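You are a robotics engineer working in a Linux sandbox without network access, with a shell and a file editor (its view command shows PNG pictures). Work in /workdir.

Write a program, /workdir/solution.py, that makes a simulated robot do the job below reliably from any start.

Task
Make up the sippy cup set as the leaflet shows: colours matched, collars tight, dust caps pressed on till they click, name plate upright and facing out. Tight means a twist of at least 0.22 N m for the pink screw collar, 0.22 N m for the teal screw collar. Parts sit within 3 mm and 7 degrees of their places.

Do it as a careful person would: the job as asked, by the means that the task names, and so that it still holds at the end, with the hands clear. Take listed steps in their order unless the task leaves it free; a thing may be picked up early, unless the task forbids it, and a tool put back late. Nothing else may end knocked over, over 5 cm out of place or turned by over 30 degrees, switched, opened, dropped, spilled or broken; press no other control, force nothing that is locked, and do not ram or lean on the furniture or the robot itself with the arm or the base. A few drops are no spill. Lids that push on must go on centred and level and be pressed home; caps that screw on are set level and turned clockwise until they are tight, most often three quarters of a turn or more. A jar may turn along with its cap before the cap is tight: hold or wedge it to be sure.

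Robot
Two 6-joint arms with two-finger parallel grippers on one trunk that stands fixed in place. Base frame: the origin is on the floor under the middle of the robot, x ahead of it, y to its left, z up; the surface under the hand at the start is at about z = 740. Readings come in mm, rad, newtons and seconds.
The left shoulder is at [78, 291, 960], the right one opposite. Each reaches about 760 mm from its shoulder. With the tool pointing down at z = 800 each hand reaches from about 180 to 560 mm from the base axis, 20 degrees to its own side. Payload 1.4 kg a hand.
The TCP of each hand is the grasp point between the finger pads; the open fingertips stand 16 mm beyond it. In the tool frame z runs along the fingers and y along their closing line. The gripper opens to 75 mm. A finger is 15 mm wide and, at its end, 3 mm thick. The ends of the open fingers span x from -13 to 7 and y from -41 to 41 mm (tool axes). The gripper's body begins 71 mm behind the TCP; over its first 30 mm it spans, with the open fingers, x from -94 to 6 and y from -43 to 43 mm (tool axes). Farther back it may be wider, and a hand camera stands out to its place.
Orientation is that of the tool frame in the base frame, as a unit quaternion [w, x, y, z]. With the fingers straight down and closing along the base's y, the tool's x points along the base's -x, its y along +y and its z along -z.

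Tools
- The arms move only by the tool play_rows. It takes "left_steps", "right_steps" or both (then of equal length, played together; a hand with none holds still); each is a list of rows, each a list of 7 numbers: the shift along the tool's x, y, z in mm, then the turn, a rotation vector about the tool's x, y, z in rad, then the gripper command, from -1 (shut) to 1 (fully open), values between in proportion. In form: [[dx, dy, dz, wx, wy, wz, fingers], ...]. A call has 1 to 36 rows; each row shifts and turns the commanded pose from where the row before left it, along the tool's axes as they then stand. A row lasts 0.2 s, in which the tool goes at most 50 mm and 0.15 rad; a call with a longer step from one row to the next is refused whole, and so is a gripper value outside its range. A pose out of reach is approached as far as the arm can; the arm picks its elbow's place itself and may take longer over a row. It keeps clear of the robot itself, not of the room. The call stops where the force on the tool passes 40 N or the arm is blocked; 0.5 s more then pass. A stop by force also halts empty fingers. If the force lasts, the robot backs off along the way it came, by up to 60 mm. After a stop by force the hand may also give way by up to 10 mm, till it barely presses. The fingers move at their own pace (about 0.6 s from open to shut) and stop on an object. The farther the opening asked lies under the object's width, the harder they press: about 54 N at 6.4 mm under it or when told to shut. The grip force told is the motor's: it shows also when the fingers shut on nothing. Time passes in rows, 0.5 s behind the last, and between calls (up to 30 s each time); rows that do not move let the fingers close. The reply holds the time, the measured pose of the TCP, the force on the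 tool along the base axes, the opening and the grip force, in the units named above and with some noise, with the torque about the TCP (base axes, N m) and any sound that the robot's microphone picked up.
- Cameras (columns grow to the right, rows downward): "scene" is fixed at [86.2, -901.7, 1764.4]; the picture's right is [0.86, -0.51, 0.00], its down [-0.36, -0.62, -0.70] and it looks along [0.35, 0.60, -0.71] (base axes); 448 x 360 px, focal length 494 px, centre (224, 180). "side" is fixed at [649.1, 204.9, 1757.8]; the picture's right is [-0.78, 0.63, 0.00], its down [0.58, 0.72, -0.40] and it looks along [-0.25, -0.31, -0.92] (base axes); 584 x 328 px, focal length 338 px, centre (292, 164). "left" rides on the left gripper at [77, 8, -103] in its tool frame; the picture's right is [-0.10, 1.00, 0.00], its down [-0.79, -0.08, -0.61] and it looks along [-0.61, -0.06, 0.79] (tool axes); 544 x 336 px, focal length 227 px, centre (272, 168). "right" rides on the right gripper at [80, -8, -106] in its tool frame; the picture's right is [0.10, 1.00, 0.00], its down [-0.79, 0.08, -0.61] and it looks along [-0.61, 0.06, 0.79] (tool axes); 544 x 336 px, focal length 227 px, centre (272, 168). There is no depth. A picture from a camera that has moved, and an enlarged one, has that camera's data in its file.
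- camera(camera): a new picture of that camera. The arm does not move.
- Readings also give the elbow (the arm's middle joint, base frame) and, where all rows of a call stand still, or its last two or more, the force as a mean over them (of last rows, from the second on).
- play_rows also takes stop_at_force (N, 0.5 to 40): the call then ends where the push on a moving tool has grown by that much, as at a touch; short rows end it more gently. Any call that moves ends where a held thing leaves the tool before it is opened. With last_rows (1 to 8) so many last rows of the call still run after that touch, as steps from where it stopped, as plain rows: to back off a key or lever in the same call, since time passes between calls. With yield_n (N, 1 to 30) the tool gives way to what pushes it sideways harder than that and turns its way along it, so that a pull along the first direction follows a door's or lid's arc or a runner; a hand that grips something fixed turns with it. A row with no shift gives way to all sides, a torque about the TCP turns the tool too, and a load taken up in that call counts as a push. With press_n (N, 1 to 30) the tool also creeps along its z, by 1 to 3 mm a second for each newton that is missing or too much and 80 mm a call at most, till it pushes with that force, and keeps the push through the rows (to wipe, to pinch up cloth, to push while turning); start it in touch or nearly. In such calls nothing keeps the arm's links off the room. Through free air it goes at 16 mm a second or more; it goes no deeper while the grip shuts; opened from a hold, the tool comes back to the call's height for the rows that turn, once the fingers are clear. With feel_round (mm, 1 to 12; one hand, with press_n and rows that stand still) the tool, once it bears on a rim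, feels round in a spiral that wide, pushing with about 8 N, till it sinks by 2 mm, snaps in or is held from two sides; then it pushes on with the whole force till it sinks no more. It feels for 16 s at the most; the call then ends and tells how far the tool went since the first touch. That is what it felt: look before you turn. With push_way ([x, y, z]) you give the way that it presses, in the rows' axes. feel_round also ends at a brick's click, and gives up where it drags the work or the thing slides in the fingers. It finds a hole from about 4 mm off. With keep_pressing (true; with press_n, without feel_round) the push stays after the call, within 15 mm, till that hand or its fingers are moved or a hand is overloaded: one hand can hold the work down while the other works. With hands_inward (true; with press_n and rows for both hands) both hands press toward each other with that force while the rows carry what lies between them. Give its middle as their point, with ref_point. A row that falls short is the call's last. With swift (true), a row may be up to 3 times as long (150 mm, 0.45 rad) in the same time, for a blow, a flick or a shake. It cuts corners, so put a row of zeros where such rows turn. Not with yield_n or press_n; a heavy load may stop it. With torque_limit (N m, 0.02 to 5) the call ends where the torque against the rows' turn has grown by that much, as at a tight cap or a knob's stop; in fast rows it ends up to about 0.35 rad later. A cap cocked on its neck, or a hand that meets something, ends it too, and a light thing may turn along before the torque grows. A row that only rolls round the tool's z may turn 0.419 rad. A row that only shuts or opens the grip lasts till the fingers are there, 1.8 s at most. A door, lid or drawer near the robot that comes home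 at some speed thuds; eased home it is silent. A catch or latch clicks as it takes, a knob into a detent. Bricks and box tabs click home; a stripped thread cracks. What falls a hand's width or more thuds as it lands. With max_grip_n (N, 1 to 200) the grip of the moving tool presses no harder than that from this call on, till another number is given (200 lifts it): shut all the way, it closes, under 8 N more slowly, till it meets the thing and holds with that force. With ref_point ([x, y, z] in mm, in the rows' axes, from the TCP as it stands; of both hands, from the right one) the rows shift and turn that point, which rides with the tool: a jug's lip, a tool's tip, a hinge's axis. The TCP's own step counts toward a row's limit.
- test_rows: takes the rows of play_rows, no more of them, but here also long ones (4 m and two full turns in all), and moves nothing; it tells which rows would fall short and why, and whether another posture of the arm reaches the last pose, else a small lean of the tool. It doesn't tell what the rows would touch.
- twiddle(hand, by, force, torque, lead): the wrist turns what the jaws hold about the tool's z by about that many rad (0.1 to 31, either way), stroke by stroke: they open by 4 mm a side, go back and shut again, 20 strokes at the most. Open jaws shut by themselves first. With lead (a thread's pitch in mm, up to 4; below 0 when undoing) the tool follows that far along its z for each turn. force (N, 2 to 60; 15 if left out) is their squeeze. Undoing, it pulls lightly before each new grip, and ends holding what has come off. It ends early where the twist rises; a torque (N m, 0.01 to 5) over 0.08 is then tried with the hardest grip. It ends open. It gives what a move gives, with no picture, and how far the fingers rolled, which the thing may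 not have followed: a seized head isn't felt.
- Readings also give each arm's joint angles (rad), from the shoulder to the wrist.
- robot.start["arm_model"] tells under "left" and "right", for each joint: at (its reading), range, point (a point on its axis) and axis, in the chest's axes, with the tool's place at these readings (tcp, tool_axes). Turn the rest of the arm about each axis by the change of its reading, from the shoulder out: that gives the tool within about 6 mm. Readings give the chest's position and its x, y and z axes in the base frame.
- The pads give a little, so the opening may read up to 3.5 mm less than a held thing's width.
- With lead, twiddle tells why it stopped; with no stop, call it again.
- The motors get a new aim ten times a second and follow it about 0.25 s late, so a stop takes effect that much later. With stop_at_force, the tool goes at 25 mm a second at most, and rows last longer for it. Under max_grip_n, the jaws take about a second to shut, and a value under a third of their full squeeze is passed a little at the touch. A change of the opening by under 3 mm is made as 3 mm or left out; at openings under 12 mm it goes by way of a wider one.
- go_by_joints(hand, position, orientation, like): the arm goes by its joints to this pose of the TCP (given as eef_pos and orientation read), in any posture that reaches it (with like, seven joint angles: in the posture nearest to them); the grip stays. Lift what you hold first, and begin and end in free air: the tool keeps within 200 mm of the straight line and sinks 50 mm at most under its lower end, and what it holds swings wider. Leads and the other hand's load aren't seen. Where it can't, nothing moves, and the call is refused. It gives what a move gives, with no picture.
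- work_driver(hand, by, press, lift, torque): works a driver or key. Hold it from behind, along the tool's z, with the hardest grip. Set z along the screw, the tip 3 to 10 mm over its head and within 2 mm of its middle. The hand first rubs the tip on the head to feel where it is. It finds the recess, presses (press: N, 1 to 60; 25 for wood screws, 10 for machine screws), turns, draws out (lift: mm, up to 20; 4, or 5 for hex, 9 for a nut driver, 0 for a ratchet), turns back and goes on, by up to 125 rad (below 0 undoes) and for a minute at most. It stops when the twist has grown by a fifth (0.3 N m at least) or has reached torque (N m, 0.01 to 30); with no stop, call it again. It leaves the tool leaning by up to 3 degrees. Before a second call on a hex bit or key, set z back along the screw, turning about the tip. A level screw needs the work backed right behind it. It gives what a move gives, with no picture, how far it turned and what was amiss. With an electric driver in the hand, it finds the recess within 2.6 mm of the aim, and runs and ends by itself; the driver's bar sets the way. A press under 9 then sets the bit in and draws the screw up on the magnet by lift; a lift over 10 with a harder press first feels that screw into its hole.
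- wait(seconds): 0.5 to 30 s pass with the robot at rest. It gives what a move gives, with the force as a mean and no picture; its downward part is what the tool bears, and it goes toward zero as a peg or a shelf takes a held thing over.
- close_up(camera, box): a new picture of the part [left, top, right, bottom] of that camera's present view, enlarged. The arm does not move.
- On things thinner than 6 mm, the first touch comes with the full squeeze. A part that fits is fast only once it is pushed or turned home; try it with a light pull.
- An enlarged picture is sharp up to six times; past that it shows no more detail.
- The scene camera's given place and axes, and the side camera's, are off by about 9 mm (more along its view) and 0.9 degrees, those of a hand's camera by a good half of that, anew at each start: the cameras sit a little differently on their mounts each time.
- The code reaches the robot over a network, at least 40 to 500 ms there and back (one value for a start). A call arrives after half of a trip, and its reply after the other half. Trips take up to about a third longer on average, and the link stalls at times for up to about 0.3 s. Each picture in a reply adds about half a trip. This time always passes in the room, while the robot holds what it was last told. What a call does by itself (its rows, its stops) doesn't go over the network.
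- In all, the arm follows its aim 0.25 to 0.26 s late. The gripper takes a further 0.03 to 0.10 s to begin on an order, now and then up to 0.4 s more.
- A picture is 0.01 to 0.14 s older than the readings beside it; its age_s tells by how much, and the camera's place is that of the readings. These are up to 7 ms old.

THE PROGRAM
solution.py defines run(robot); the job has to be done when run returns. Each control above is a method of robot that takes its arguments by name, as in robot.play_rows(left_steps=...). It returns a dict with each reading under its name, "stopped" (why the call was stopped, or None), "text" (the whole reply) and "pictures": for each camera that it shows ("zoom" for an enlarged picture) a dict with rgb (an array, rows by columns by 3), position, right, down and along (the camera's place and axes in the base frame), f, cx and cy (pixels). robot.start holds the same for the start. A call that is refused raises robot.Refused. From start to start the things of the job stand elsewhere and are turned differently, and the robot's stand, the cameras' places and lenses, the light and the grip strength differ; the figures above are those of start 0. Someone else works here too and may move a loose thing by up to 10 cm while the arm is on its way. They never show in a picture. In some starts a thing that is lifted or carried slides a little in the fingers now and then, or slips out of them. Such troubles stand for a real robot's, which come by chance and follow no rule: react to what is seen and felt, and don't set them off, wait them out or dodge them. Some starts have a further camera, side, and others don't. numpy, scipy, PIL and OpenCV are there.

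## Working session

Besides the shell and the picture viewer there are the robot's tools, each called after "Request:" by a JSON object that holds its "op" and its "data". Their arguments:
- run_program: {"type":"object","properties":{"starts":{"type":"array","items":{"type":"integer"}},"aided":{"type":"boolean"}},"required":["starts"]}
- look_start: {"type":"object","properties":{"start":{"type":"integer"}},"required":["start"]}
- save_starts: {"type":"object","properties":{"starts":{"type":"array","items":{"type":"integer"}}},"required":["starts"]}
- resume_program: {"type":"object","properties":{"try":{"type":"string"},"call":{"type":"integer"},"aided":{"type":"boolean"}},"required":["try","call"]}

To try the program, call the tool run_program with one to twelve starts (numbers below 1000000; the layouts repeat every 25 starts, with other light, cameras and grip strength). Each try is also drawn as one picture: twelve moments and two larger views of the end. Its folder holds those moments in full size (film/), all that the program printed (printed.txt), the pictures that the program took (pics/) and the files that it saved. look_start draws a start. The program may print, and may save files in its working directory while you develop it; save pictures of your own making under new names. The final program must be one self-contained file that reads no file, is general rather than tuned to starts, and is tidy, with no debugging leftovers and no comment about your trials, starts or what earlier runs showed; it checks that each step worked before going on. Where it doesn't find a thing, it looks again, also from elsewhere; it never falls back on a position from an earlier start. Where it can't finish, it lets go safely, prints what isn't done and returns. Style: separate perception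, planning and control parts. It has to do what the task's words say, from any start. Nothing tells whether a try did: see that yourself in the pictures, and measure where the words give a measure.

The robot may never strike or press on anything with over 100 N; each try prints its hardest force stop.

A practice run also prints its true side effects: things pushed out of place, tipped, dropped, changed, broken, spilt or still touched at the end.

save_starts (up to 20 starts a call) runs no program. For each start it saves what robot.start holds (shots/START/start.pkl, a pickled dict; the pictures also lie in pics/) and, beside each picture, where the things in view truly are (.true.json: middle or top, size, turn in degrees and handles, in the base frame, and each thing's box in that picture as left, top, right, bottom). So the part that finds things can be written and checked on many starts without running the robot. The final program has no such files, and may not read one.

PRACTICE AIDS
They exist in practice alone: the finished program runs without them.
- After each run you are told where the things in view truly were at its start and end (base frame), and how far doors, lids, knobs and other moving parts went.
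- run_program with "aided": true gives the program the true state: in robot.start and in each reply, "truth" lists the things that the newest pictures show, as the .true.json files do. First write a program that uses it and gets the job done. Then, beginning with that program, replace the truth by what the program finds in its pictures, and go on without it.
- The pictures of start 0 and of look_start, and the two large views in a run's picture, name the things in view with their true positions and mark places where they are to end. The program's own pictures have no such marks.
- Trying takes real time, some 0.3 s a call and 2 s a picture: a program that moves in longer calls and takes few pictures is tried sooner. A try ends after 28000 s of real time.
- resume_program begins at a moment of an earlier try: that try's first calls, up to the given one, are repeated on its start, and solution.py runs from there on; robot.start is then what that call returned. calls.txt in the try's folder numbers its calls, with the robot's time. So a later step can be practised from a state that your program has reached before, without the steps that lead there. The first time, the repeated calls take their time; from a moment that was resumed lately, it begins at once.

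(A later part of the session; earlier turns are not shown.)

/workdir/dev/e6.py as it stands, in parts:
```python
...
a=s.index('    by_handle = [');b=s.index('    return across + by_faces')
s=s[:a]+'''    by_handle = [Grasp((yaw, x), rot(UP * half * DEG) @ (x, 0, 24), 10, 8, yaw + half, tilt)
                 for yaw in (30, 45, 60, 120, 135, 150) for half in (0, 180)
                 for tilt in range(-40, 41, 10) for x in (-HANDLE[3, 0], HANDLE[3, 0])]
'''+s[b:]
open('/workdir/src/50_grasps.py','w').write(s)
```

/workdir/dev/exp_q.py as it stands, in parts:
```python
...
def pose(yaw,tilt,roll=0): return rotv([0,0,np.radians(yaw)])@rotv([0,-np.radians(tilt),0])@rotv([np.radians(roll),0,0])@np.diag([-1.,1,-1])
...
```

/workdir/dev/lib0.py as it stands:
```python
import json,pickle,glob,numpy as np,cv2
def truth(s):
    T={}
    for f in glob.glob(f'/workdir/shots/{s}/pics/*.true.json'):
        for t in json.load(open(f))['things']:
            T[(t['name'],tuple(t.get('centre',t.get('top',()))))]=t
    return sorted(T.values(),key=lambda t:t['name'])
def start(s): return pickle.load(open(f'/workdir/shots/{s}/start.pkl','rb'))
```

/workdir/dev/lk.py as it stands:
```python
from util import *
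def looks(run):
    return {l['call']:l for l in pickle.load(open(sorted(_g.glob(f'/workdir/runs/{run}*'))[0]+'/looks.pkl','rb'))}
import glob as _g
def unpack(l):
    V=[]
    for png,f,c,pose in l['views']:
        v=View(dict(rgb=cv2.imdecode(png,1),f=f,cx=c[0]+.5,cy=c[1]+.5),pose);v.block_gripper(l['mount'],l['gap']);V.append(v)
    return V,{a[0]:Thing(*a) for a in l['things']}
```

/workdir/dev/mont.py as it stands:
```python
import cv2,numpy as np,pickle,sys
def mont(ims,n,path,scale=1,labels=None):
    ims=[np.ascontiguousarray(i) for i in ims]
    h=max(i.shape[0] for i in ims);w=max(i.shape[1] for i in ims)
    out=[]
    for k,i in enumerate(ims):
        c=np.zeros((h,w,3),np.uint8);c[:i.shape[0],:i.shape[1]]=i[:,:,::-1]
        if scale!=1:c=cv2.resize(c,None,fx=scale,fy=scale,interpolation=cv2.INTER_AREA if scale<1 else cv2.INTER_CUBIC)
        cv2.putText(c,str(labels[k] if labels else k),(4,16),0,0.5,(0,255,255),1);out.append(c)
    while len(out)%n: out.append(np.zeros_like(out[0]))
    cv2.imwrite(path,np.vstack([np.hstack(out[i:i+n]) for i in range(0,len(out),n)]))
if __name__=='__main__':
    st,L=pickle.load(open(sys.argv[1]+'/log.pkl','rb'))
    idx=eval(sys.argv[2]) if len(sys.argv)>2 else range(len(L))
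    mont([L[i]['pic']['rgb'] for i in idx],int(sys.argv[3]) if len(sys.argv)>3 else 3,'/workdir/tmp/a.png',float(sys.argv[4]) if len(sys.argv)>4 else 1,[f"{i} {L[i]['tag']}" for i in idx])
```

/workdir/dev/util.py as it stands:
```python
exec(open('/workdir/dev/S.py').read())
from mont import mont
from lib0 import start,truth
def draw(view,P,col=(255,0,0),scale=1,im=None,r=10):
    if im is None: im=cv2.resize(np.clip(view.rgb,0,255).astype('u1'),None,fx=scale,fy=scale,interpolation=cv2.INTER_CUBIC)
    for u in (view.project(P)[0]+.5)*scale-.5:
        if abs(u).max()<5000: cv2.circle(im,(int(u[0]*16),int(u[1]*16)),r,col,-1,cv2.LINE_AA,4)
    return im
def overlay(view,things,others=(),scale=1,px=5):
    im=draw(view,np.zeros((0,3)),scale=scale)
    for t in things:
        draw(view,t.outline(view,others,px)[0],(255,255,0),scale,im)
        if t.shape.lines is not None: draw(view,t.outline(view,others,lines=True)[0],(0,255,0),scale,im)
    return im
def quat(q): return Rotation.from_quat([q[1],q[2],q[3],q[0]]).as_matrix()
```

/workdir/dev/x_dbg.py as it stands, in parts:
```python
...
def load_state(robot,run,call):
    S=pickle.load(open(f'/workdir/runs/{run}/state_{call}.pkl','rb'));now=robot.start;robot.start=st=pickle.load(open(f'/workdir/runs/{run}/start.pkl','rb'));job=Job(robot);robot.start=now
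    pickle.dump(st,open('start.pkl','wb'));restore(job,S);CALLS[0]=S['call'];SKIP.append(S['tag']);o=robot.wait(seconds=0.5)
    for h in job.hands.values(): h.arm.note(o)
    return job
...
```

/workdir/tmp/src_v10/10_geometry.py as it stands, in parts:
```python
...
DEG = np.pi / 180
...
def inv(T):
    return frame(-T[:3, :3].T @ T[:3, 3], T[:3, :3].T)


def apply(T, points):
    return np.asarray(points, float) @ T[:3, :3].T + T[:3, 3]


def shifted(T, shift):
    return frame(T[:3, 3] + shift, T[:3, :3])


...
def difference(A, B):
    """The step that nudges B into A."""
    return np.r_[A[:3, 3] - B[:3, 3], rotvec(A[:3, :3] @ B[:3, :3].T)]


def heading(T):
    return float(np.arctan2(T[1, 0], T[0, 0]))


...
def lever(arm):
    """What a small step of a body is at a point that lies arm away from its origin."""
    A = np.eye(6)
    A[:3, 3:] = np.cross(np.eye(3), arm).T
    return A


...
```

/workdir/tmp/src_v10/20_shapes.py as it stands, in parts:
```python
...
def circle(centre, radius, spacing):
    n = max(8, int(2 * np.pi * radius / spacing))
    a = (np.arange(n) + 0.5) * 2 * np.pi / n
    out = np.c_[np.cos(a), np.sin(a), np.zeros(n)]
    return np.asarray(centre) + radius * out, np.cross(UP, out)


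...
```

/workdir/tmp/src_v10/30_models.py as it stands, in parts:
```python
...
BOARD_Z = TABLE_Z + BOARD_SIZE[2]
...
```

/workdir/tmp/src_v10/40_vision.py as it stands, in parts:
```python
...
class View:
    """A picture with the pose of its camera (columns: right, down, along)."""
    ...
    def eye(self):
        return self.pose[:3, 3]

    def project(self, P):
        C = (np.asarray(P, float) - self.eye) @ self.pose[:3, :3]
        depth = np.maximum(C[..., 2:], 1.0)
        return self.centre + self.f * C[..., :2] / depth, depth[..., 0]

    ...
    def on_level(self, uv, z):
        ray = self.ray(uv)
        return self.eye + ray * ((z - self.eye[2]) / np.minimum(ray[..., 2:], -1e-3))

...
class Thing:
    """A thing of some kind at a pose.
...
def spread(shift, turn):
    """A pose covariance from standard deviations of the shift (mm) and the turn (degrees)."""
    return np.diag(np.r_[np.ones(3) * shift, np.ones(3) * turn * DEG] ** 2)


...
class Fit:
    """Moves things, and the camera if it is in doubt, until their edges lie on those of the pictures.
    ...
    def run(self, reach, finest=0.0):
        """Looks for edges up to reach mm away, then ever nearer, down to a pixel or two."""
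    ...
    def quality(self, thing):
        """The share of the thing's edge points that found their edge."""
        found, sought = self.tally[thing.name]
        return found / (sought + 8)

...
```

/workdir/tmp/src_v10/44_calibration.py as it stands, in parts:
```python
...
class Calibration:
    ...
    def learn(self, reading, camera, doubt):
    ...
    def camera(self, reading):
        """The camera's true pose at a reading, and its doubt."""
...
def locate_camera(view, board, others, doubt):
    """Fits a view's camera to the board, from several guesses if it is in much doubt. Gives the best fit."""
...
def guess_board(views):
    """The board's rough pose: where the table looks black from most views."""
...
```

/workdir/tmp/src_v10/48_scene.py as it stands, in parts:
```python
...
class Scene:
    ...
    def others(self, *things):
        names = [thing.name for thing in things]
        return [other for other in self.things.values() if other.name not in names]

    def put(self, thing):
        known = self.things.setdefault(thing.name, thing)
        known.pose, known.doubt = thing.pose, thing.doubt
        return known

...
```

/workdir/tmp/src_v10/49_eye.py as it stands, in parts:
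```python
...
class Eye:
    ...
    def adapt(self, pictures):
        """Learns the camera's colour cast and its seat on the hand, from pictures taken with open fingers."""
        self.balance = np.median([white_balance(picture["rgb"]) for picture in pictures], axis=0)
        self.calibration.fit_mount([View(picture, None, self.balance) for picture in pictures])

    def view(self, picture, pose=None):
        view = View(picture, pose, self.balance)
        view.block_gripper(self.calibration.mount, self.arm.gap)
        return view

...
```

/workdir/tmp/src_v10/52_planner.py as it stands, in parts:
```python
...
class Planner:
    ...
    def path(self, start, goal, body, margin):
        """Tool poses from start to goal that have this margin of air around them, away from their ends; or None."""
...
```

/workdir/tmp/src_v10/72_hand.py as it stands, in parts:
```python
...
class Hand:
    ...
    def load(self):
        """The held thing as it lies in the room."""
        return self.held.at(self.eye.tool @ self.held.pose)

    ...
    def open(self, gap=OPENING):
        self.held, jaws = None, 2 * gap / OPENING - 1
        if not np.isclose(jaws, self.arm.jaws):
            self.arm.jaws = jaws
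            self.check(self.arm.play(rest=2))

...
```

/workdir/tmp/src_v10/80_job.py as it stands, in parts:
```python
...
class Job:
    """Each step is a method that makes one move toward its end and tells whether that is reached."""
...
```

View /workdir/tmp/a.png

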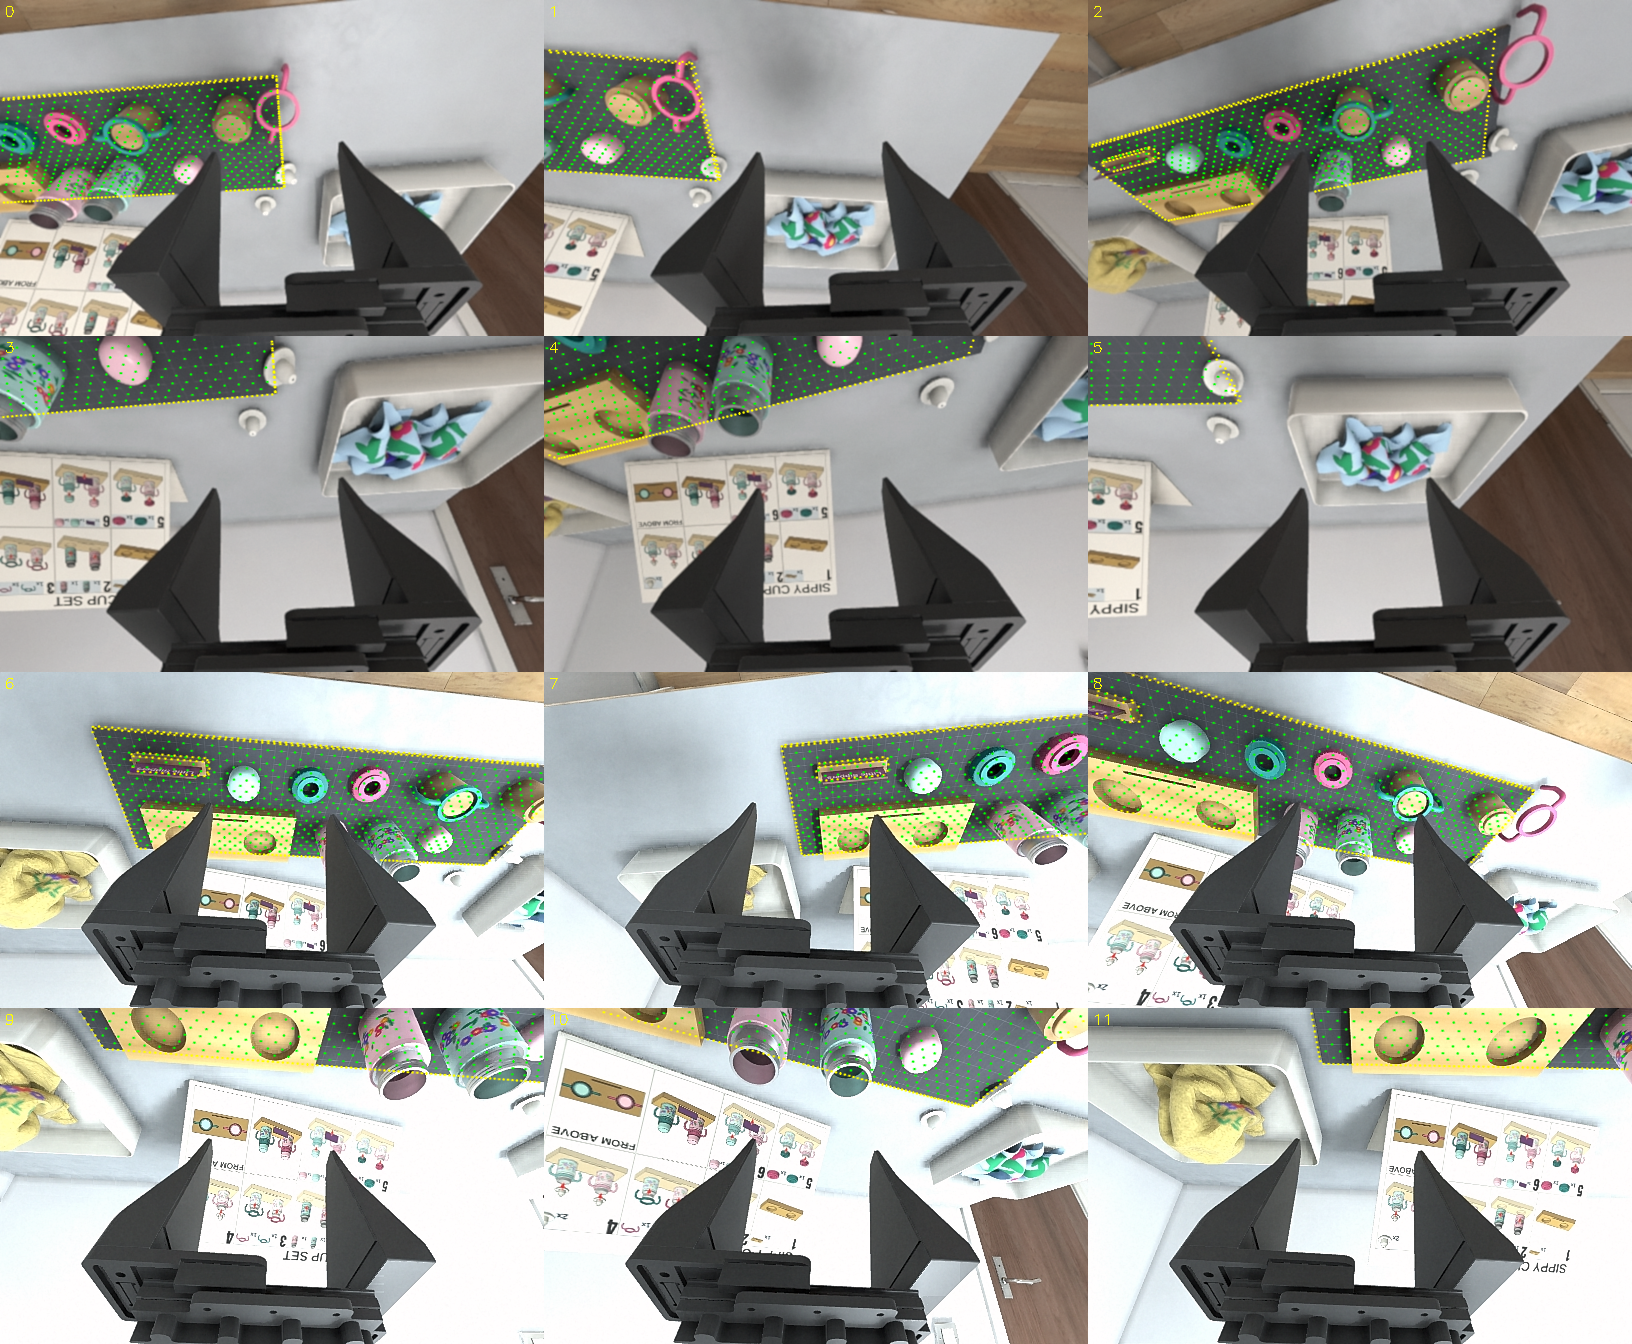

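```bash
cd /workdir && ls dev; ls runs/037_start263/pics | head -30; cat dev/sv.py; cat runs/037_start263/pics/$(ls runs/037_start263/pics | grep json | sed -n 6p)
```

```text
S.py
build.py
cal0.py
cal1.py
cal2.py
cal3.py
cal4.py
e1.py
e2.py
e3.py
e4.py
e5.py
e6.py
ed.py
ev.sh
exp_base.py
exp_q.py
fing.py
kin0.py
lg.sh
lib0.py
lk.py
meas0.py
meas1.py
mont.py
plot.py
py
seq.py
show.py
st.py
sv.py
sv2.py
sv3.py
sv4.py
t_9.py
t_9b.py
t_board.py
t_body.py
t_clut.py
t_corner.py
t_d.py
t_find.py
t_find2.py
t_find3.py
t_find4.py
t_force.py
t_h.py
t_lock.py
t_look.py
t_nb.py
t_p3.py
t_plan.py
t_plan2.py
t_plate.py
t_plate2.py
t_prep.py
t_r1.py
t_r2.py
t_r3.py
t_r4.py
t_spun.py
t_spun2.py
t_spun3.py
t_spun4.py
t_twist.py
t_u1.py
t_u2.py
t_u3.py
t_u4.py
t_u5.py
t_u6.py
t_u7.py
t_u8.py
t_u9.py
t_v1.py
util.py
wide.py
x_1.py
x_2.py
x_3.py
x_4.py
x_5.py
x_6.py
x_7.py
x_8.py
x_dbg.py
x_survey.py
000_left.json
000_left.png
000_right.json
000_right.png
000_scene.json
000_scene.png
000_side.json
000_side.png
003_left.json
003_left.png
006_left.json
006_left.png
008_left.json
008_left.png
011_left.json
011_left.png
014_left.json
014_left.png
016_left.json
016_left.png
021_right.json
021_right.png
023_right.json
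023_right.png
026_right.json
026_right.png
028_right.json
028_right.png
031_right.json
031_right.png
from lk import *
import glob as G
def surveys(runs=('025','026')):
    for run in runs:
        for d in sorted(G.glob(f'/workdir/runs/{run}*')):
            F=sorted(G.glob(d+'/survey_*.pkl'),key=lambda s:int(s.split('_')[-1][:-4]))
            if not F: continue
            VV,things,riders,outside=pickle.load(open(F[0],'rb'));V=[]
            for png,f,c,pose,mount in VV:
                v=View(dict(rgb=cv2.imdecode(png,1),f=f,cx=c[0]+.5,cy=c[1]+.5),pose);v.block_gripper(mount,75);V.append(v)
            yield d.split('start')[-1],V,outside
def ortho(V,z,cell=3.):
    P=np.stack(np.meshgrid(np.arange(350,800,cell),np.arange(-720,720,cell),[z],indexing='ij'),-1)[:,:,0]
    acc=np.zeros(P.shape);w=np.full(P.shape[:2],1e-6)
    for v in V:
        uv,d=v.project(P);k=v.shows(P)*(d<600)*(300/np.linalg.norm(P-v.eye,axis=-1))**8
        acc+=k[...,None]*v.sample(v.rgb,uv);w+=k
    return acc/w[...,None],P
def outlined(im,P,outside,col=(255,0,0)):
    c=Clutter([]);c.outside=outside;b=c.beside(P)<0;im=im.copy();im[b^ndimage.binary_erosion(b)]=col;return im
if __name__=='__main__':
    ims=[];L=[]
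    for n,V,out in surveys():
        im,P=ortho(V,BOARD_Z);ims.append(np.clip(outlined(im,P,out),0,255).astype('u1'));L.append(n)
    mont(ims,3,'/workdir/tmp/a.png',1.1,L)
{"position": [222.8, 423.4, 1088.9], "right": [-0.0797, 0.9968, -0.0001], "down": [0.7836, 0.0627, 0.6181], "along": [0.6161, 0.0492, -0.7861], "f": 227.1, "cx": 272.0, "cy": 168.0, "age_s": 0.023}
```

```bash
cd /workdir && cat src/40_vision.py
```

```text
# ======================================================================
# Perception: pictures, and fitting a shape's edges to them.
# ======================================================================

def ramp(value, low, high):
    return np.clip((value - low) / (high - low), 0, 1)


def white_balance(rgb):
    """Gains that make the commonest pale colour of a picture, which is the table's, a neutral grey."""
    logs = np.log(np.asarray(rgb, float)[::3, ::3, :3].reshape(-1, 3) + 4)
    logs = logs[logs.mean(1) > np.median(logs.mean(1))]
    casts, cast = logs - logs.mean(1, keepdims=True), np.zeros(3)
    for width in (0.15, 0.1, 0.06, 0.04, 0.03):
        weight = np.exp(-np.sum((casts - cast) ** 2, axis=1) / width ** 2) + 1e-9
        cast = weight @ casts / weight.sum()
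    return np.exp(-cast)


def likeness(rgb, colour):
    logs = np.log(rgb + 6)
    red, blue, light = logs[..., 0] - logs[..., 1], logs[..., 2] - logs[..., 1], logs.mean(-1)
    if colour in ("black", "white"):
        plain = ramp(np.hypot(red, blue), 0.2, 0.12)
        dark = ramp(np.percentile(light, 85) - light, 0.45, 0.7)
        if colour == "black":
            return plain * dark
        table = plain * (1 - dark)
        around = cv2.blur(table * light, (61, 61)) / (cv2.blur(table, (61, 61)) + 1e-6)
        return table * ramp(light - around - 2 * blue, 0.06, 0.2)
    if colour == "cream":
        return ramp(red - blue, 0.02, 0.045) * ramp(red - blue, 0.19, 0.14) * ramp(np.abs(red - 0.02), 0.07, 0.05)
    bluish = blue / (np.abs(red) + 0.03)
    rosy = ramp(bluish, -0.45, -0.1) * ramp(bluish, 0.8, 0.65)
    minty = ramp(np.abs(bluish), 0.75, 0.5)
    return ramp(light, 2.9, 3.3) * {
        "pink": ramp(red, 0.42, 0.55) * rosy,
        "pale pink": ramp(red, 0.09, 0.16) * ramp(red, 0.55, 0.42) * rosy,
        "teal": ramp(-red, 0.42, 0.55) * minty,
        "pale teal": ramp(-red, 0.09, 0.16) * ramp(-red, 0.55, 0.42) * minty,
        "purple": ramp(red, 0.12, 0.22) * ramp(bluish, -0.5, -0.2) * ramp(rgb[..., 0], 160, 125),
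        "wood": ramp(red, 0.06, 0.12) * ramp(-blue, 0.16, 0.26),
    }[colour]


class View:
    """A picture with the pose of its camera (columns: right, down, along)."""

    def __init__(self, picture, pose=None, balance=1.0):
        self.rgb = (np.asarray(picture["rgb"])[..., :3] * balance).astype(np.float32)
        self.f = float(picture["f"])
        self.centre = np.array([picture["cx"], picture["cy"]]) - 0.5
        self.size = np.array(self.rgb.shape[1::-1])
        if pose is None:
            axes = np.c_[picture["right"], picture["down"], picture["along"]]
            pose = frame(picture["position"], Rotation.from_matrix(axes).as_matrix())
        self.pose = pose
        self.blocked, self.mount = np.zeros(self.rgb.shape[:2], bool), None
        self.smooth = cv2.GaussianBlur(self.rgb, (0, 0), 0.7)
        self.maps = {}

    @property
    def eye(self):
        return self.pose[:3, 3]

    def project(self, P):
        C = (np.asarray(P, float) - self.eye) @ self.pose[:3, :3]
        depth = np.maximum(C[..., 2:], 1.0)
        return self.centre + self.f * C[..., :2] / depth, depth[..., 0]

    def ray(self, uv):
        xy = (np.asarray(uv, float) - self.centre) / self.f
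        return np.concatenate([xy, np.ones_like(xy[..., :1])], -1) @ self.pose[:3, :3].T

    def on_level(self, uv, z):
        ray = self.ray(uv)
        return self.eye + ray * ((z - self.eye[2]) / np.minimum(ray[..., 2:], -1e-3))

    def contains(self, uv, margin=2):
        return np.all((uv >= margin) & (uv <= self.size - 1 - margin), axis=-1)

    def shows(self, P):
        """Which points are in the picture and not behind the fingers."""
        uv, depth = self.project(P)
        px = np.clip(np.round(uv), 0, self.size - 1).astype(int)
        behind = self.blocked[px[..., 1], px[..., 0]]
        if self.mount is not None:
            behind &= apply(self.mount @ inv(self.pose), P)[..., 0] < FINGER_FRONT
        return self.contains(uv) & (depth > 20) & ~behind

    def sees(self, P, things):
        """Which points are shown and not behind any of these things."""
        seen = self.shows(P)
        for thing in things:
            if seen.any():
                seen[seen] = ~thing.hides(P[seen], self.eye)
        return seen

    def block_gripper(self, mount, gap):
        """Marks the pixels that the gripper covers; mount is the camera's pose in the tool frame."""
        covered = np.zeros(self.rgb.shape[:2], np.uint8)
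        for piece in gripper_pieces(gap):
            corners = self.project(apply(self.pose @ inv(mount), piece))[0]
            cv2.fillConvexPoly(covered, cv2.convexHull(np.round(corners).astype(np.int32)), 1)
        self.blocked, self.mount = cv2.dilate(covered, np.ones((5, 5), np.uint8)) > 0, mount

    def grain(self, blur):
        """The direction of nearby edges at each pixel, as the cosine and sine of twice their normal's angle."""
        if blur not in self.maps:
            gx, gy = (cv2.Sobel(self.smooth, -1, *axis) / 8 for axis in ((1, 0), (0, 1)))
            xx, xy, yy = (np.mean(v, axis=-1) for v in (gx * gx, gx * gy, gy * gy))
            field = np.dstack([xx - yy, 2 * xy]) / (xx + yy + 3.0 ** 2)[..., None]
            self.maps[blur] = cv2.GaussianBlur(field, (0, 0), blur) * np.float32(np.hypot(1, blur / 1.2))
        return self.maps[blur]

    def tint(self, colour):
        """How much each pixel looks like a colour, from 0 to 1."""
        if colour not in self.maps:
            self.maps[colour] = likeness(self.smooth, colour).astype(np.float32)
        return self.maps[colour]

    def sample(self, image, uv):
        flat = uv.reshape(len(uv), -1, 2).astype(np.float32)
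        values = cv2.remap(image, flat[..., 0], flat[..., 1], cv2.INTER_LINEAR, borderMode=cv2.BORDER_REPLICATE)
        return values.reshape(uv.shape[:-1] + image.shape[2:])

    def across(self, P, T):
        """Pixels of edge points, their normals there, and the pixels moved along these per mm of each point."""
        uv, depth = self.project(P)
        tangent = unit(self.project(P + 0.2 * T)[0] - uv)
        normal = np.c_[-tangent[:, 1], tangent[:, 0]]
        inward = -np.einsum("ij,ij->i", normal, uv - self.centre)
        slope = np.c_[self.f * normal, inward] / depth[:, None] @ self.pose[:3, :3].T
        return uv, normal, slope

    def profiles(self, uv, normal, reach, width):
        """Colours along each normal from -reach to reach, averaged along the edge."""
        tangent = np.c_[normal[:, 1], -normal[:, 0]]
        out = np.arange(-reach, reach + 1)[None, :, None, None] * normal[:, None, None]
        side = np.arange(-width, width + 1)[None, None, :, None] * tangent[:, None, None]
        return self.sample(self.smooth, uv[:, None, None] + out + side).mean(2)


class Sighting:
    """Edge points of a shape in one view, each with the likeliest places of a picture edge beside it."""

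    PEAKS = 4

    def __init__(self, view, P, T, reach, lines=False):
        self.view, self.lines = view, lines
        self.uv, self.normal, _ = view.across(P, T)
        if lines:
            grey = view.profiles(self.uv, self.normal, reach + 3, 3).mean(-1)
            response = grey[:, 2:-2] - (grey[:, :-4] + grey[:, 4:]) / 2
            response *= 3 * (np.abs(grey[:, :-4] - grey[:, 4:]) < 8)
        else:
            colours = view.profiles(self.uv, self.normal, reach + 2, 1)
            step = colours[:, 2:] - colours[:, :-2]
            grey = step.mean(-1, keepdims=True)
            response = np.sqrt(grey[..., 0] ** 2 + 4 * np.mean((step - grey) ** 2, axis=-1))
        left, middle, right = response[:, :-2], response[:, 1:-1], response[:, 2:]
        peak = np.where((middle > left) & (middle >= right), middle, 0)
        offset = np.arange(-reach, reach + 1) + (right - left) / (2 * np.maximum(2 * middle - left - right, 1e-6))
        offset = np.clip(offset, -reach - 1, reach + 1)
        peak *= view.contains(self.uv[:, None] + offset[..., None] * self.normal[:, None], 1)
        best = np.argsort(-peak, axis=1)[:, :self.PEAKS]
        self.offsets = np.take_along_axis(offset, best, 1)
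        peak = np.maximum(np.take_along_axis(peak, best, 1), 0)
        self.strengths = peak ** 2 / (peak ** 2 + 8.0 ** 2) * np.sqrt(peak / (peak[:, :1] + 1e-6))

    def match(self, P, T, tolerance):
        """For the points as they now lie: miss in pixels, its weight, and its slope."""
        uv, _, slope = self.view.across(P, T)
        miss = self.offsets - np.einsum("ij,ij->i", uv - self.uv, self.normal)[:, None]
        merit = self.strengths / (1 + (miss / tolerance) ** 2) ** 2
        rows, best = np.arange(len(P)), merit.argmax(1)
        return miss[rows, best], merit[rows, best], slope


class Thing:
    """A thing of some kind at a pose.

    The doubt is the covariance of a step about its pivot, or None where the pose counts as exact.
    """

    def __init__(self, name, kind, pose=None, doubt=None, colour=None):
        self.name, self.kind, self.shape, self.colour = name, kind, SHAPES[kind], colour
        self.pose, self.doubt, self.pivot = pose, doubt, self.shape.middle

    def at(self, pose, doubt=None):
        other = copy.copy(self)
        other.pose, other.doubt = pose, doubt
        return other

    def after(self, step):
        """The pose after a step about the pivot."""
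        return nudged(self.hub, step) @ frame(-self.pivot)

    @property
    def hub(self):
        return self.pose @ frame(self.pivot)

    @property
    def middle(self):
        return apply(self.pose, self.shape.middle)

    @property
    def skin(self):
        return apply(self.pose, self.shape.skin)

    def distance(self, P):
        return self.shape.distance(apply(inv(self.pose), P))

    def hides(self, P, eye):
        back = inv(self.pose)
        return self.shape.hides(apply(back, P), apply(back, eye))

    def pixel_size(self, view):
        """How many mm a pixel of the view covers on this thing."""
        return (self.distance(view.eye[None])[0] + min(self.shape.radius / 2, 40)) / view.f

    def outline(self, view, others=(), pixels=7, lines=False):
        """Points and tangents of the edges (or lines) that the view shows of this thing."""
        spacing = GRID if lines else pixels * self.pixel_size(view)
        P, T = self.shape.lines if lines else self.shape.edges(apply(inv(self.pose), view.eye), spacing)
        P, T = apply(self.pose, P), T @ self.pose[:3, :3].T
        apart = np.linalg.norm(view.project(P + spacing * T)[0] - view.project(P)[0], axis=1)
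        share = np.minimum(apart / (0.6 * pixels), 1)
        if lines:
            share *= np.abs(np.sum(view.across(P, T)[2] * np.cross(T, UP), axis=1)) * GRID > pixels
        seen = np.diff(np.floor(np.cumsum(share) + 0.5), prepend=0) > 0
        seen[seen] = view.sees(P[seen], [other for other in others if other.name != self.name])
        return P[seen], T[seen]


class Group:
    """The shape of things that move as one, in the frame of the first. Rings, which sit loosely, give no edges."""

    lines = None

    def __init__(self, things):
        first = things[0]
        self.members = [thing.at(inv(first.pose) @ thing.pose) for thing in things]
        self.sparse, self.middle, self.radius = first.shape.sparse, first.shape.middle, first.shape.radius

    def distance(self, P):
        return np.min([member.distance(P) for member in self.members], axis=0)

    def hides(self, P, eye):
        return np.any([member.hides(P, eye) for member in self.members], axis=0)

    def edges(self, eye, spacing):
        strokes = []
        for member in self.members:
            if member.kind != "ring":
                P, T = member.shape.edges(apply(inv(member.pose), eye), spacing)
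                strokes.append((apply(member.pose, P), T @ member.pose[:3, :3].T))
        P, T = joined(strokes)
        seen = ~self.hides(P, eye)
        return P[seen], T[seen]


def grouped(things):
    """The first of these things, with the shape of them all."""
    whole = copy.copy(things[0])
    if len(things) > 1:
        whole.shape = Group(things)
    return whole


def spread(shift, turn):
    """A pose covariance from standard deviations of the shift (mm) and the turn (degrees)."""
    return np.diag(np.r_[np.ones(3) * shift, np.ones(3) * turn * DEG] ** 2)


# A fit of the first quality is no chance likeness; one of the second leaves no room for a clearly better one.
BELIEVABLE, PLAIN_FIT = 0.24, 0.55


class Fit:
    """Moves things, and the camera if it is in doubt, until their edges lie on those of the pictures.

    With a camera_doubt, all the views were taken from one place. The priors name where a thing's hub
    or the camera is expected, if not where it starts.
    """

    def __init__(self, views, things, others=(), camera_doubt=None, priors=()):
        self.views, self.things, self.others = views, things, list(others)
        self.loose = [t for t in things if t.doubt is not None]
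        self.moves_camera, priors = camera_doubt is not None, dict(priors)
        self.priors = [(priors.get(t.name, t.hub), np.linalg.inv(t.doubt)) for t in self.loose]
        if self.moves_camera:
            self.priors.append((priors.get("camera", views[0].pose), np.linalg.inv(camera_doubt)))

    def poses(self):
        return [t.hub for t in self.loose] + [self.views[0].pose] * self.moves_camera

    def run(self, reach, finest=0.0):
        """Looks for edges up to reach mm away, then ever nearer, down to a pixel or two."""
        pixel = min(t.pixel_size(v) for t in self.things for v in self.views)
        while True:
            sightings = self.sight(reach)
            for _ in range(4):
                self.step(sightings, reach / 3)
            if reach < max(2.5 * pixel, finest):
                return self
            reach /= 2.2

    def sight(self, reach):
        sightings = []
        for view, thing in itertools.product(self.views, self.things):
            pixel, back = thing.pixel_size(view), inv(thing.pose)
            ruled = thing.shape.lines is not None and reach < GRID / 3
            for lines in (False, True)[:1 + ruled]:
                P, T = thing.outline(view, self.others, lines=lines)
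                if len(P):
                    sighting = Sighting(view, P, T, int(np.clip(reach / pixel, 3, 40)), lines)
                    sightings.append((thing, sighting, apply(back, P), T @ back[:3, :3].T, pixel))
        return sightings

    def step(self, sightings, tolerance):
        size = 6 * len(self.priors)
        normal, pull = np.zeros((size, size)), np.zeros(size)
        self.support, self.tally = 0.0, {t.name: np.zeros(2) for t in self.things}
        for thing, sighting, P, T, pixel in sightings:
            P, T = apply(thing.pose, P), T @ thing.pose[:3, :3].T
            width = max(tolerance / pixel, 0.9)
            miss, merit, slope = sighting.match(P, T, width)
            self.support += merit.sum()
            if not sighting.lines:
                self.tally[thing.name] += merit.sum(), len(merit)
            J = np.zeros((len(P), size))
            if thing.doubt is not None:
                k = 6 * self.loose.index(thing)
                J[:, k:k + 6] = np.c_[slope, np.cross(P - thing.hub[:3, 3], slope)]
            if self.moves_camera:
                J[:, -6:] = -np.c_[slope, np.cross(P - sighting.view.eye, slope)]
            weight = merit / width
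            normal += J.T @ (J * weight[:, None])
            pull += J.T @ (weight * miss)
        self.strain = 0.0
        for i, (pose, (prior, firmness)) in enumerate(zip(self.poses(), self.priors)):
            k, back = slice(6 * i, 6 * i + 6), difference(prior, pose)
            normal[k, k] += firmness
            pull[k] += firmness @ back
            self.strain += back @ firmness @ back
        self.covariance = np.linalg.inv(normal)
        steps = (self.covariance @ pull).reshape(-1, 6)
        for thing, step in zip(self.loose, steps):
            thing.pose = thing.after(step)
        if self.moves_camera:
            pose = nudged(self.views[0].pose, steps[-1])
            for view in self.views:
                view.pose = pose

    def quality(self, thing):
        """The share of the thing's edge points that found their edge."""
        found, sought = self.tally[thing.name]
        return found / (sought + 8)

    def doubt(self, thing=None):
        """What doubt is left about a thing, or else about the camera."""
        k = 6 * (len(self.loose) if thing is None else self.loose.index(thing))
        return self.covariance[k:k + 6, k:k + 6]


def edge_scores(view, P, T, moved, blur):
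    """For each set of moved points (n, points, 3), how many of them lie on edges that run their way."""
    normal = view.across(P, T)[1]
    twice = np.c_[normal[:, 0] ** 2 - normal[:, 1] ** 2, 2 * normal[:, 0] * normal[:, 1]]
    uv = view.project(moved)[0]
    return (np.minimum(np.sum(view.sample(view.grain(blur), uv) * twice, -1), 1) * view.contains(uv)).sum(1)


def stepped(P, steps, pivot):
    """Points after each of many steps about a pivot."""
    return (P - pivot) @ Rotation.from_rotvec(-steps[:, 3:]).as_matrix() + pivot + steps[:, None, :3]


def draws(doubt, count):
    """Steps spread as the doubt says, the first of them none at all."""
    steps = np.random.default_rng(0).multivariate_normal(np.zeros(6), doubt, count, check_valid="ignore")
    steps[0] = 0
    return steps
```

```bash
cd /workdir && cat dev/lk.py dev/S.py dev/py; cat src/70_arm.py; sed -n 1,60p src/72_hand.py; ls runs | sed 's/_start.*//' | uniq -c | tail -20; du -sh runs
```

```text
from util import *
def looks(run):
    return {l['call']:l for l in pickle.load(open(sorted(_g.glob(f'/workdir/runs/{run}*'))[0]+'/looks.pkl','rb'))}
import glob as _g
def unpack(l):
    V=[]
    for png,f,c,pose in l['views']:
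        v=View(dict(rgb=cv2.imdecode(png,1),f=f,cx=c[0]+.5,cy=c[1]+.5),pose);v.block_gripper(l['mount'],l['gap']);V.append(v)
    return V,{a[0]:Thing(*a) for a in l['things']}
# loads all src modules into this namespace (for offline work)
import glob as _g
for _f in sorted(_g.glob('/workdir/src/*.py')): exec(compile(open(_f).read(),_f,'exec'))
import pickle,time,sys,json,os
np.set_printoptions(precision=2,suppress=True,linewidth=200)
#!/bin/bash
export OMP_NUM_THREADS=1 OPENBLAS_NUM_THREADS=1
cd /workdir/dev; PYTHONPATH=/workdir/dev:$PYTHONPATH python3 "$@"
# ======================================================================
# Control: one arm, moved by what its motors read.
# ======================================================================

class Arm:
    """Plays rows, and keeps track of the pose that the arm was last told to take and how far it sags from that."""

    MOST_ROWS = 36
    STIFFNESS = 2.3

    def __init__(self, robot, side):
        self.robot, self.side = robot, side
        chest = frame(robot.start["chest position"], np.transpose(robot.start["chest axes"]))
        self.linkage = Linkage(robot.start["arm_model"][side], chest)
        self.clicks = 0
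        self.note(robot.start)
        self.aim, self.jaws = self.reading, 1.0
        self.sag, self.free_sag, self.steps = np.zeros(6), np.zeros(6), 0

    def note(self, reply):
        w, x, y, z = reply[self.side + "_orientation"]
        self.reading = frame(reply[self.side + "_eef_pos"], Rotation.from_quat([x, y, z, w]).as_matrix())
        self.gap = reply[self.side + "_finger_gap"]
        self.force = np.array(reply[self.side + "_contact_force"])
        self.moment = np.array(reply[self.side + "_moment"])
        self.clicks += bool(re.search("heard:.*(snap|click)", reply["text"]))

    @property
    def is_bumping(self):
        """Whether the arm feels more than its own friction can account for."""
        return length(self.force) > 24 or length(self.moment) > 0.6

    def rows_through(self, poses, pace):
        rows, at = [], self.aim
        for pose in poses:
            step = difference(pose, at)
            n = int(np.ceil(max(length(step[:3]) / pace, length(step[3:]) / 0.13, 1e-6)))
            for i in range(n):
                axes = between(at, pose, i / n)[:3, :3]
                rows.append([*(step[:3] @ axes / n), *(step[3:] @ axes / n)])
            at = pose
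        return rows

    def play(self, poses=(), pace=35.0, rest=1, **options):
        """Goes through poses at pace mm a row, then stands for some rows. Tells whether it stopped short."""
        rows = self.rows_through(poses, pace) + [[0.0] * 6] * rest
        rows = [[float(v) for v in (*row, self.jaws)] for row in rows]
        for first in range(0, len(rows), self.MOST_ROWS):
            reply = self.robot.play_rows(**{self.side + "_steps": rows[first:first + self.MOST_ROWS]}, **options)
            self.note(reply)
            if reply["stopped"] or "out of reach" in reply["text"]:
                self.aim = self.reading
                return True
        self.aim = poses[-1] if len(poses) else self.aim
        return False

    def go(self, readings, **options):
        """Moves so that the motors read these poses in turn, allowing for how the arm sags and trails."""
        far = length(difference(readings[-1], self.reading)[:3]) > 8
        stopped = self.play([nudged(pose, self.sag) for pose in readings], **options)
        self.steps = 0 if far or stopped else self.steps + 1
        gain = (1.0, 0.7, 0.5, 0.35)[min(self.steps, 3)]
        self.sag = self.sag + gain * (difference(self.aim, self.reading) - self.sag)
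        return stopped

    @contextlib.contextmanager
    def touching(self):
        """Keeps what the arm yields while it presses on something from counting as its sag afterwards."""
        self.free_sag = self.sag
        try:
            yield
        finally:
            self.sag, self.steps = self.free_sag, 0

    def bear(self, reading, force, **options):
        """Goes to a pose at whatever height presses down with about this force. The wrist's yield turns with it."""
        turn = rot(UP * difference(reading, self.reading)[5])
        self.sag, self.steps = self.free_sag + ((self.sag - self.free_sag).reshape(2, 3) @ turn.T).ravel(), 0
        sink = np.clip((force - self.force[2]) / self.STIFFNESS, -4, 4)
        return self.go([shifted(reading, UP * (self.reading[2, 3] - sink - reading[2, 3]))], pace=5.0, **options)
# ======================================================================
# Control: a hand, moved by where it truly is.
# ======================================================================

class Mishap(Exception):
    """A step did not go as planned; the job takes stock and tries again."""


class Hand:
    """An arm with its gripper and its camera.

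    A held thing has its pose in the tool frame. A seat is a pose in the frame of an anchor, the thing it is on.
    """

    def __init__(self, robot, side, scene):
        self.side, self.sign, self.scene = side, 1 if side == "left" else -1, scene
        self.arm = Arm(robot, side)
        self.eye = Eye(robot, self.arm, scene)
        self.planner = Planner(self.eye.calibration.true_linkage, scene)
        self.grasp = self.handling = self.held = self.source = None
        self.grip_gap, self.parked = 0.0, False

    @property
    def load(self):
        """The held thing as it lies in the room."""
        return self.held.at(self.eye.tool @ self.held.pose)

    def look(self, target=None, steps=(), spot=None):
        if not self.eye.look(target, self.held, steps, spot):
            raise Mishap(f"the {target.name} is not where it should be")

    def failure(self, tool, words):
        """A mishap that is blamed on a tool pose, so that the next try is made differently."""
        self.planner.failures.append(tool)
        return Mishap(words)

    def check(self, stopped, goal=None):
        """Raises a mishap if a move that should have met nothing lost its load or stopped short of its goal."""
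        if self.held and self.arm.gap < 0.6 * self.grip_gap:
            name, self.held = self.held.name, None
            raise Mishap(f"the {name} slipped out of the fingers")
        if stopped:
            raise self.failure(self.eye.tool if goal is None else goal, f"the {self.side} arm stopped short")

    # ---- moving

    def follow(self, tools, pace):
        self.check(self.arm.go([self.eye.reading_for(tool) for tool in tools], pace=pace), tools[-1])

    def glide(self, tool, within=1.0):
        """Goes straight to a pose and settles on it."""
        wanted = self.eye.reading_for(tool)
        for _ in range(7):
            miss = difference(wanted, self.arm.reading)
            if length(miss[:3] * [1, 1, 0.7]) < within and length(miss[3:]) < max(within, 0.8) * DEG:
                return
            self.check(self.arm.go([wanted], pace=14.0) or self.arm.is_bumping, tool)
        self.check(length(difference(wanted, self.arm.reading)[:3]) > within + 5, tool)

    def rise(self, height):
      1 018
      1 019
      1 020
      4 021
      5 022
      1 023
      1 024
     12 025
     12 026
     12 027
     12 028
      3 029
     12 030
      1 031
      1 032
      1 033
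      1 034
      1 035
      1 036
     12 037
19G	runs
```

```bash
cd /workdir && cat > dev/rp.py <<'E'
from util import *
import glob as G
from PIL import Image
class Fake:
    Refused=RuntimeError
    def __init__(s,d): s.start=pickle.load(open(d+'/start.pkl','rb'))
def pics(d,side,n=6):
    out=[]
    for f in sorted(G.glob(f'{d}/pics/*_{side}.json'),key=lambda s:int(os.path.basename(s).split('_')[0]))[1:n+1]:
        j=json.load(open(f));j['rgb']=np.array(Image.open(f[:-5]+'.png').convert('RGB'));out.append(j)
    return out
def setup(d):
    job=Job(Fake(d));shots=[]
    for h in job.hands.values():
        P=pics(d,h.side);h.eye.adapt(P)
        shots+=[(h.eye,p,View(p).pose@inv(h.eye.calibration.told_mount)) for p in P]
    job.scene.put(Thing("board","board",guess_board([e.view(p) for e,p,_ in shots])))
    return job,shots
E
ls runs/028_start162 | head; cat > dev/t_v2.py <<'E'
from rp import *
job,shots=setup('/workdir/runs/'+sys.argv[1]);B=job.scene.things['board'];print(B.pose[:3,3],heading(B.pose)/DEG)
for k,(e,p,r) in enumerate(shots):
    prior,doubt=e.calibration.camera(r);v=e.view(p,prior)
    offset = lever(v.on_level(v.centre * [1, 0.5], BOARD_Z) - v.eye);blur = np.sqrt(np.trace((offset @ doubt @ offset.T)[:3, :3]))
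    fit=locate_camera(v,B,job.scene.others(),doubt);pose=v.pose
    print(k,'blur %.1f'%blur,'sup %.0f strain %.0f q %.2f'%(fit.support,fit.strain,fit.quality(B)),difference(pose,prior)*[1,1,1,57,57,57],'told',difference(pose,View(p).pose)*[1,1,1,57,57,57])
    for s in ((20,0),(-20,0),(0,20),(0,-20)):
        w=e.view(p,shifted(pose,np.r_[s,0]));f=Fit([w],[B],[B],spread(4,1)).run(4)
        if f.support>.8*fit.support: print('     ',s,'sup %.0f q %.2f'%(f.support,f.quality(B)),'strain %.0f'%(difference(w.pose,prior)@np.linalg.inv(doubt)@difference(w.pose,prior)),difference(w.pose,prior)*[1,1,1,57,57,57])
    e.calibration.learn(r,pose,fit.doubt())
E
dev/py t_v2.py 037_start263
```

```text
calls.txt
film
film.png
pics
printed.txt
solution.py
[ 420. -115.  749.] -90.0
0 blur 43.5 sup 107 strain 2 q 0.44 [-5.38  4.74 13.48 -0.94  1.1   0.33] told [-5.38  4.74 13.48 -0.94  1.1   0.33]
      (0, -20) sup 86 q 0.32 strain 3 [ -4.81 -14.89  13.56  -0.96   1.17   0.29]
1 blur 12.4 sup 60 strain 4 q 0.48 [-2.07 -0.24 -5.08  1.37 -0.04 -0.13] told [-9.09  2.81  4.22 -0.15  0.29  0.16]
      (0, 20) sup 50 q 0.39 strain 14 [-3.2  18.98 -6.7   1.46 -0.34 -0.16]
      (0, -20) sup 54 q 0.36 strain 22 [ -3.12 -20.49  -6.14   1.53  -0.27  -0.08]
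2 blur 8.7 sup 144 strain 9 q 0.43 [-5.7  -0.33 -6.23  1.47 -0.93  0.2 ] told [-13.64   7.38   6.61  -0.11  -0.22   0.48]
      (0, 20) sup 125 q 0.36 strain 45 [-6.05 17.64 -6.42  1.65 -0.99  0.26]
      (0, -20) sup 140 q 0.40 strain 27 [ -6.56 -20.22  -6.6    1.52  -1.07   0.23]
3 blur 7.2 sup 60 strain 1 q 0.52 [-0.47 -1.46  0.61 -0.01 -0.13 -0.05] told [-11.64   2.81   6.66  -0.82   0.14   0.33]
      (0, 20) sup 55 q 0.49 strain 57 [-1.15 17.31  0.44  0.12 -0.24  0.03]
      (0, -20) sup 60 q 0.57 strain 95 [ -1.39 -22.86   0.7    0.17  -0.25   0.04]
4 blur 5.2 sup 58 strain 1 q 0.39 [-0.83 -0.87  1.02 -0.05 -0.19  0.17] told [-13.46   4.72   8.3   -0.53   0.14   0.64]
      (-20, 0) sup 49 q 0.21 strain 92 [-22.23  -0.31   1.84  -0.1   -0.23   0.41]
      (0, 20) sup 57 q 0.38 strain 83 [-2.26 19.09  1.7  -0.01 -0.31  0.29]
      (0, -20) sup 61 q 0.42 strain 95 [ -2.36 -22.07   1.94   0.16  -0.31   0.35]
5 blur 5.6 sup 31 strain 0 q 0.51 [-1.4  -0.08  0.56  0.05  0.02 -0.05] told [-10.88   2.9    4.16  -0.8    0.29   0.16]
      (0, 20) sup 27 q 0.42 strain 71 [-1.97 19.78  0.77 -0.12 -0.02 -0.15]
      (0, -20) sup 32 q 0.46 strain 68 [ -2.38 -19.43   0.99  -0.    -0.06  -0.08]
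6 blur 43.6 sup 292 strain 1 q 0.52 [-17.13  -1.     2.69   1.54  -1.99  -0.48] told [-17.13  -1.     2.69   1.54  -1.99  -0.48]
      (0, 20) sup 261 q 0.38 strain 3 [-17.52  18.93   1.98   1.56  -2.08  -0.47]
      (0, -20) sup 253 q 0.39 strain 3 [-17.85 -21.44   1.71   1.61  -2.14  -0.45]
7 blur 11.6 sup 173 strain 1 q 0.44 [-2.   -4.38 -1.11  0.27 -0.45 -0.15] told [-18.44  -4.06   0.41   0.84  -2.72  -0.61]
      (0, 20) sup 171 q 0.38 strain 11 [-2.06 15.3  -0.69  0.26 -0.42 -0.17]
      (0, -20) sup 154 q 0.37 strain 25 [ -2.44 -24.77  -1.04   0.27  -0.5   -0.16]
8 blur 8.2 sup 243 strain 0 q 0.47 [-0.67  1.19 -2.07 -0.1   0.01  0.05] told [-18.     0.82   2.3    1.79  -1.17  -0.28]
      (0, 20) sup 220 q 0.39 strain 45 [-1.13 22.16 -2.18 -0.23 -0.05 -0.02]
      (0, -20) sup 233 q 0.37 strain 34 [ -0.87 -18.23  -2.09  -0.18  -0.02   0.01]
9 blur 6.8 sup 50 strain 1 q 0.34 [-2.73 -0.19  0.28 -0.03  0.17 -0.14] told [-18.03  -1.72   4.4    1.42  -1.88  -0.07]
      (0, 20) sup 48 q 0.30 strain 103 [-3.72 18.86 -0.13  0.11  0.02 -0.07]
      (0, -20) sup 43 q 0.29 strain 134 [ -3.73 -20.91  -0.13   0.09   0.02  -0.1 ]
10 blur 4.8 sup 122 strain 1 q 0.51 [-2.16  0.25 -0.5   0.05 -0.18  0.17] told [-19.65   0.06   3.66   1.68  -1.38   0.27]
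      (-20, 0) sup 104 q 0.15 strain 99 [-21.57   0.02  -0.6    0.09  -0.1    0.2 ]
      (0, 20) sup 114 q 0.39 strain 121 [-2.88 20.72 -0.81 -0.02 -0.31  0.13]
      (0, -20) sup 122 q 0.41 strain 106 [ -2.81 -19.24  -0.78  -0.02  -0.29   0.13]
11 blur 4.8 sup 29 strain 1 q 0.35 [-0.31  1.45 -0.32  0.26  0.03  0.15] told [-18.36  -2.33   3.26   1.26  -2.3    0.06]
      (0, 20) sup 31 q 0.30 strain 115 [-1.62 21.12 -0.08  0.13 -0.12  0.08]
```

```bash
cd /workdir && cat > dev/t_v3.py <<'E'
from t_r1 import *
sc,V=load('/workdir/runs/037_start263',0)
B=sc.things['board']
ims=[]
c=apply(B.pose,np.array([-370.,0,0]));print(c)
for v in V[:6]+[V[8],V[10]]:
    im=cv2.resize(np.clip(v.rgb*1.3,0,255).astype('u1'),None,fx=3,fy=3,interpolation=cv2.INTER_CUBIC)
    P=apply(B.pose,np.array([(x,y,0.) for x in(-370,) for y in np.arange(-110,111,10)]+[(x,y,0.) for x in np.arange(-370,-200,10) for y in (-110,110)]))
    for u in v.project(P)[0]: cv2.circle(im,(int(u[0]*3+1),int(u[1]*3+1)),1,(255,255,0),-1)
    u=(v.project(c)[0]*3).astype(int);im=np.pad(im,((600,600),(600,600),(0,0)));ims.append(im[u[1]+600-250:u[1]+600+250,u[0]+600-220:u[0]+600+170])
mont(ims,4,'/workdir/tmp/a.png')
E
dev/py t_v3.py
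```

```text
[420. 255. 749.]
```

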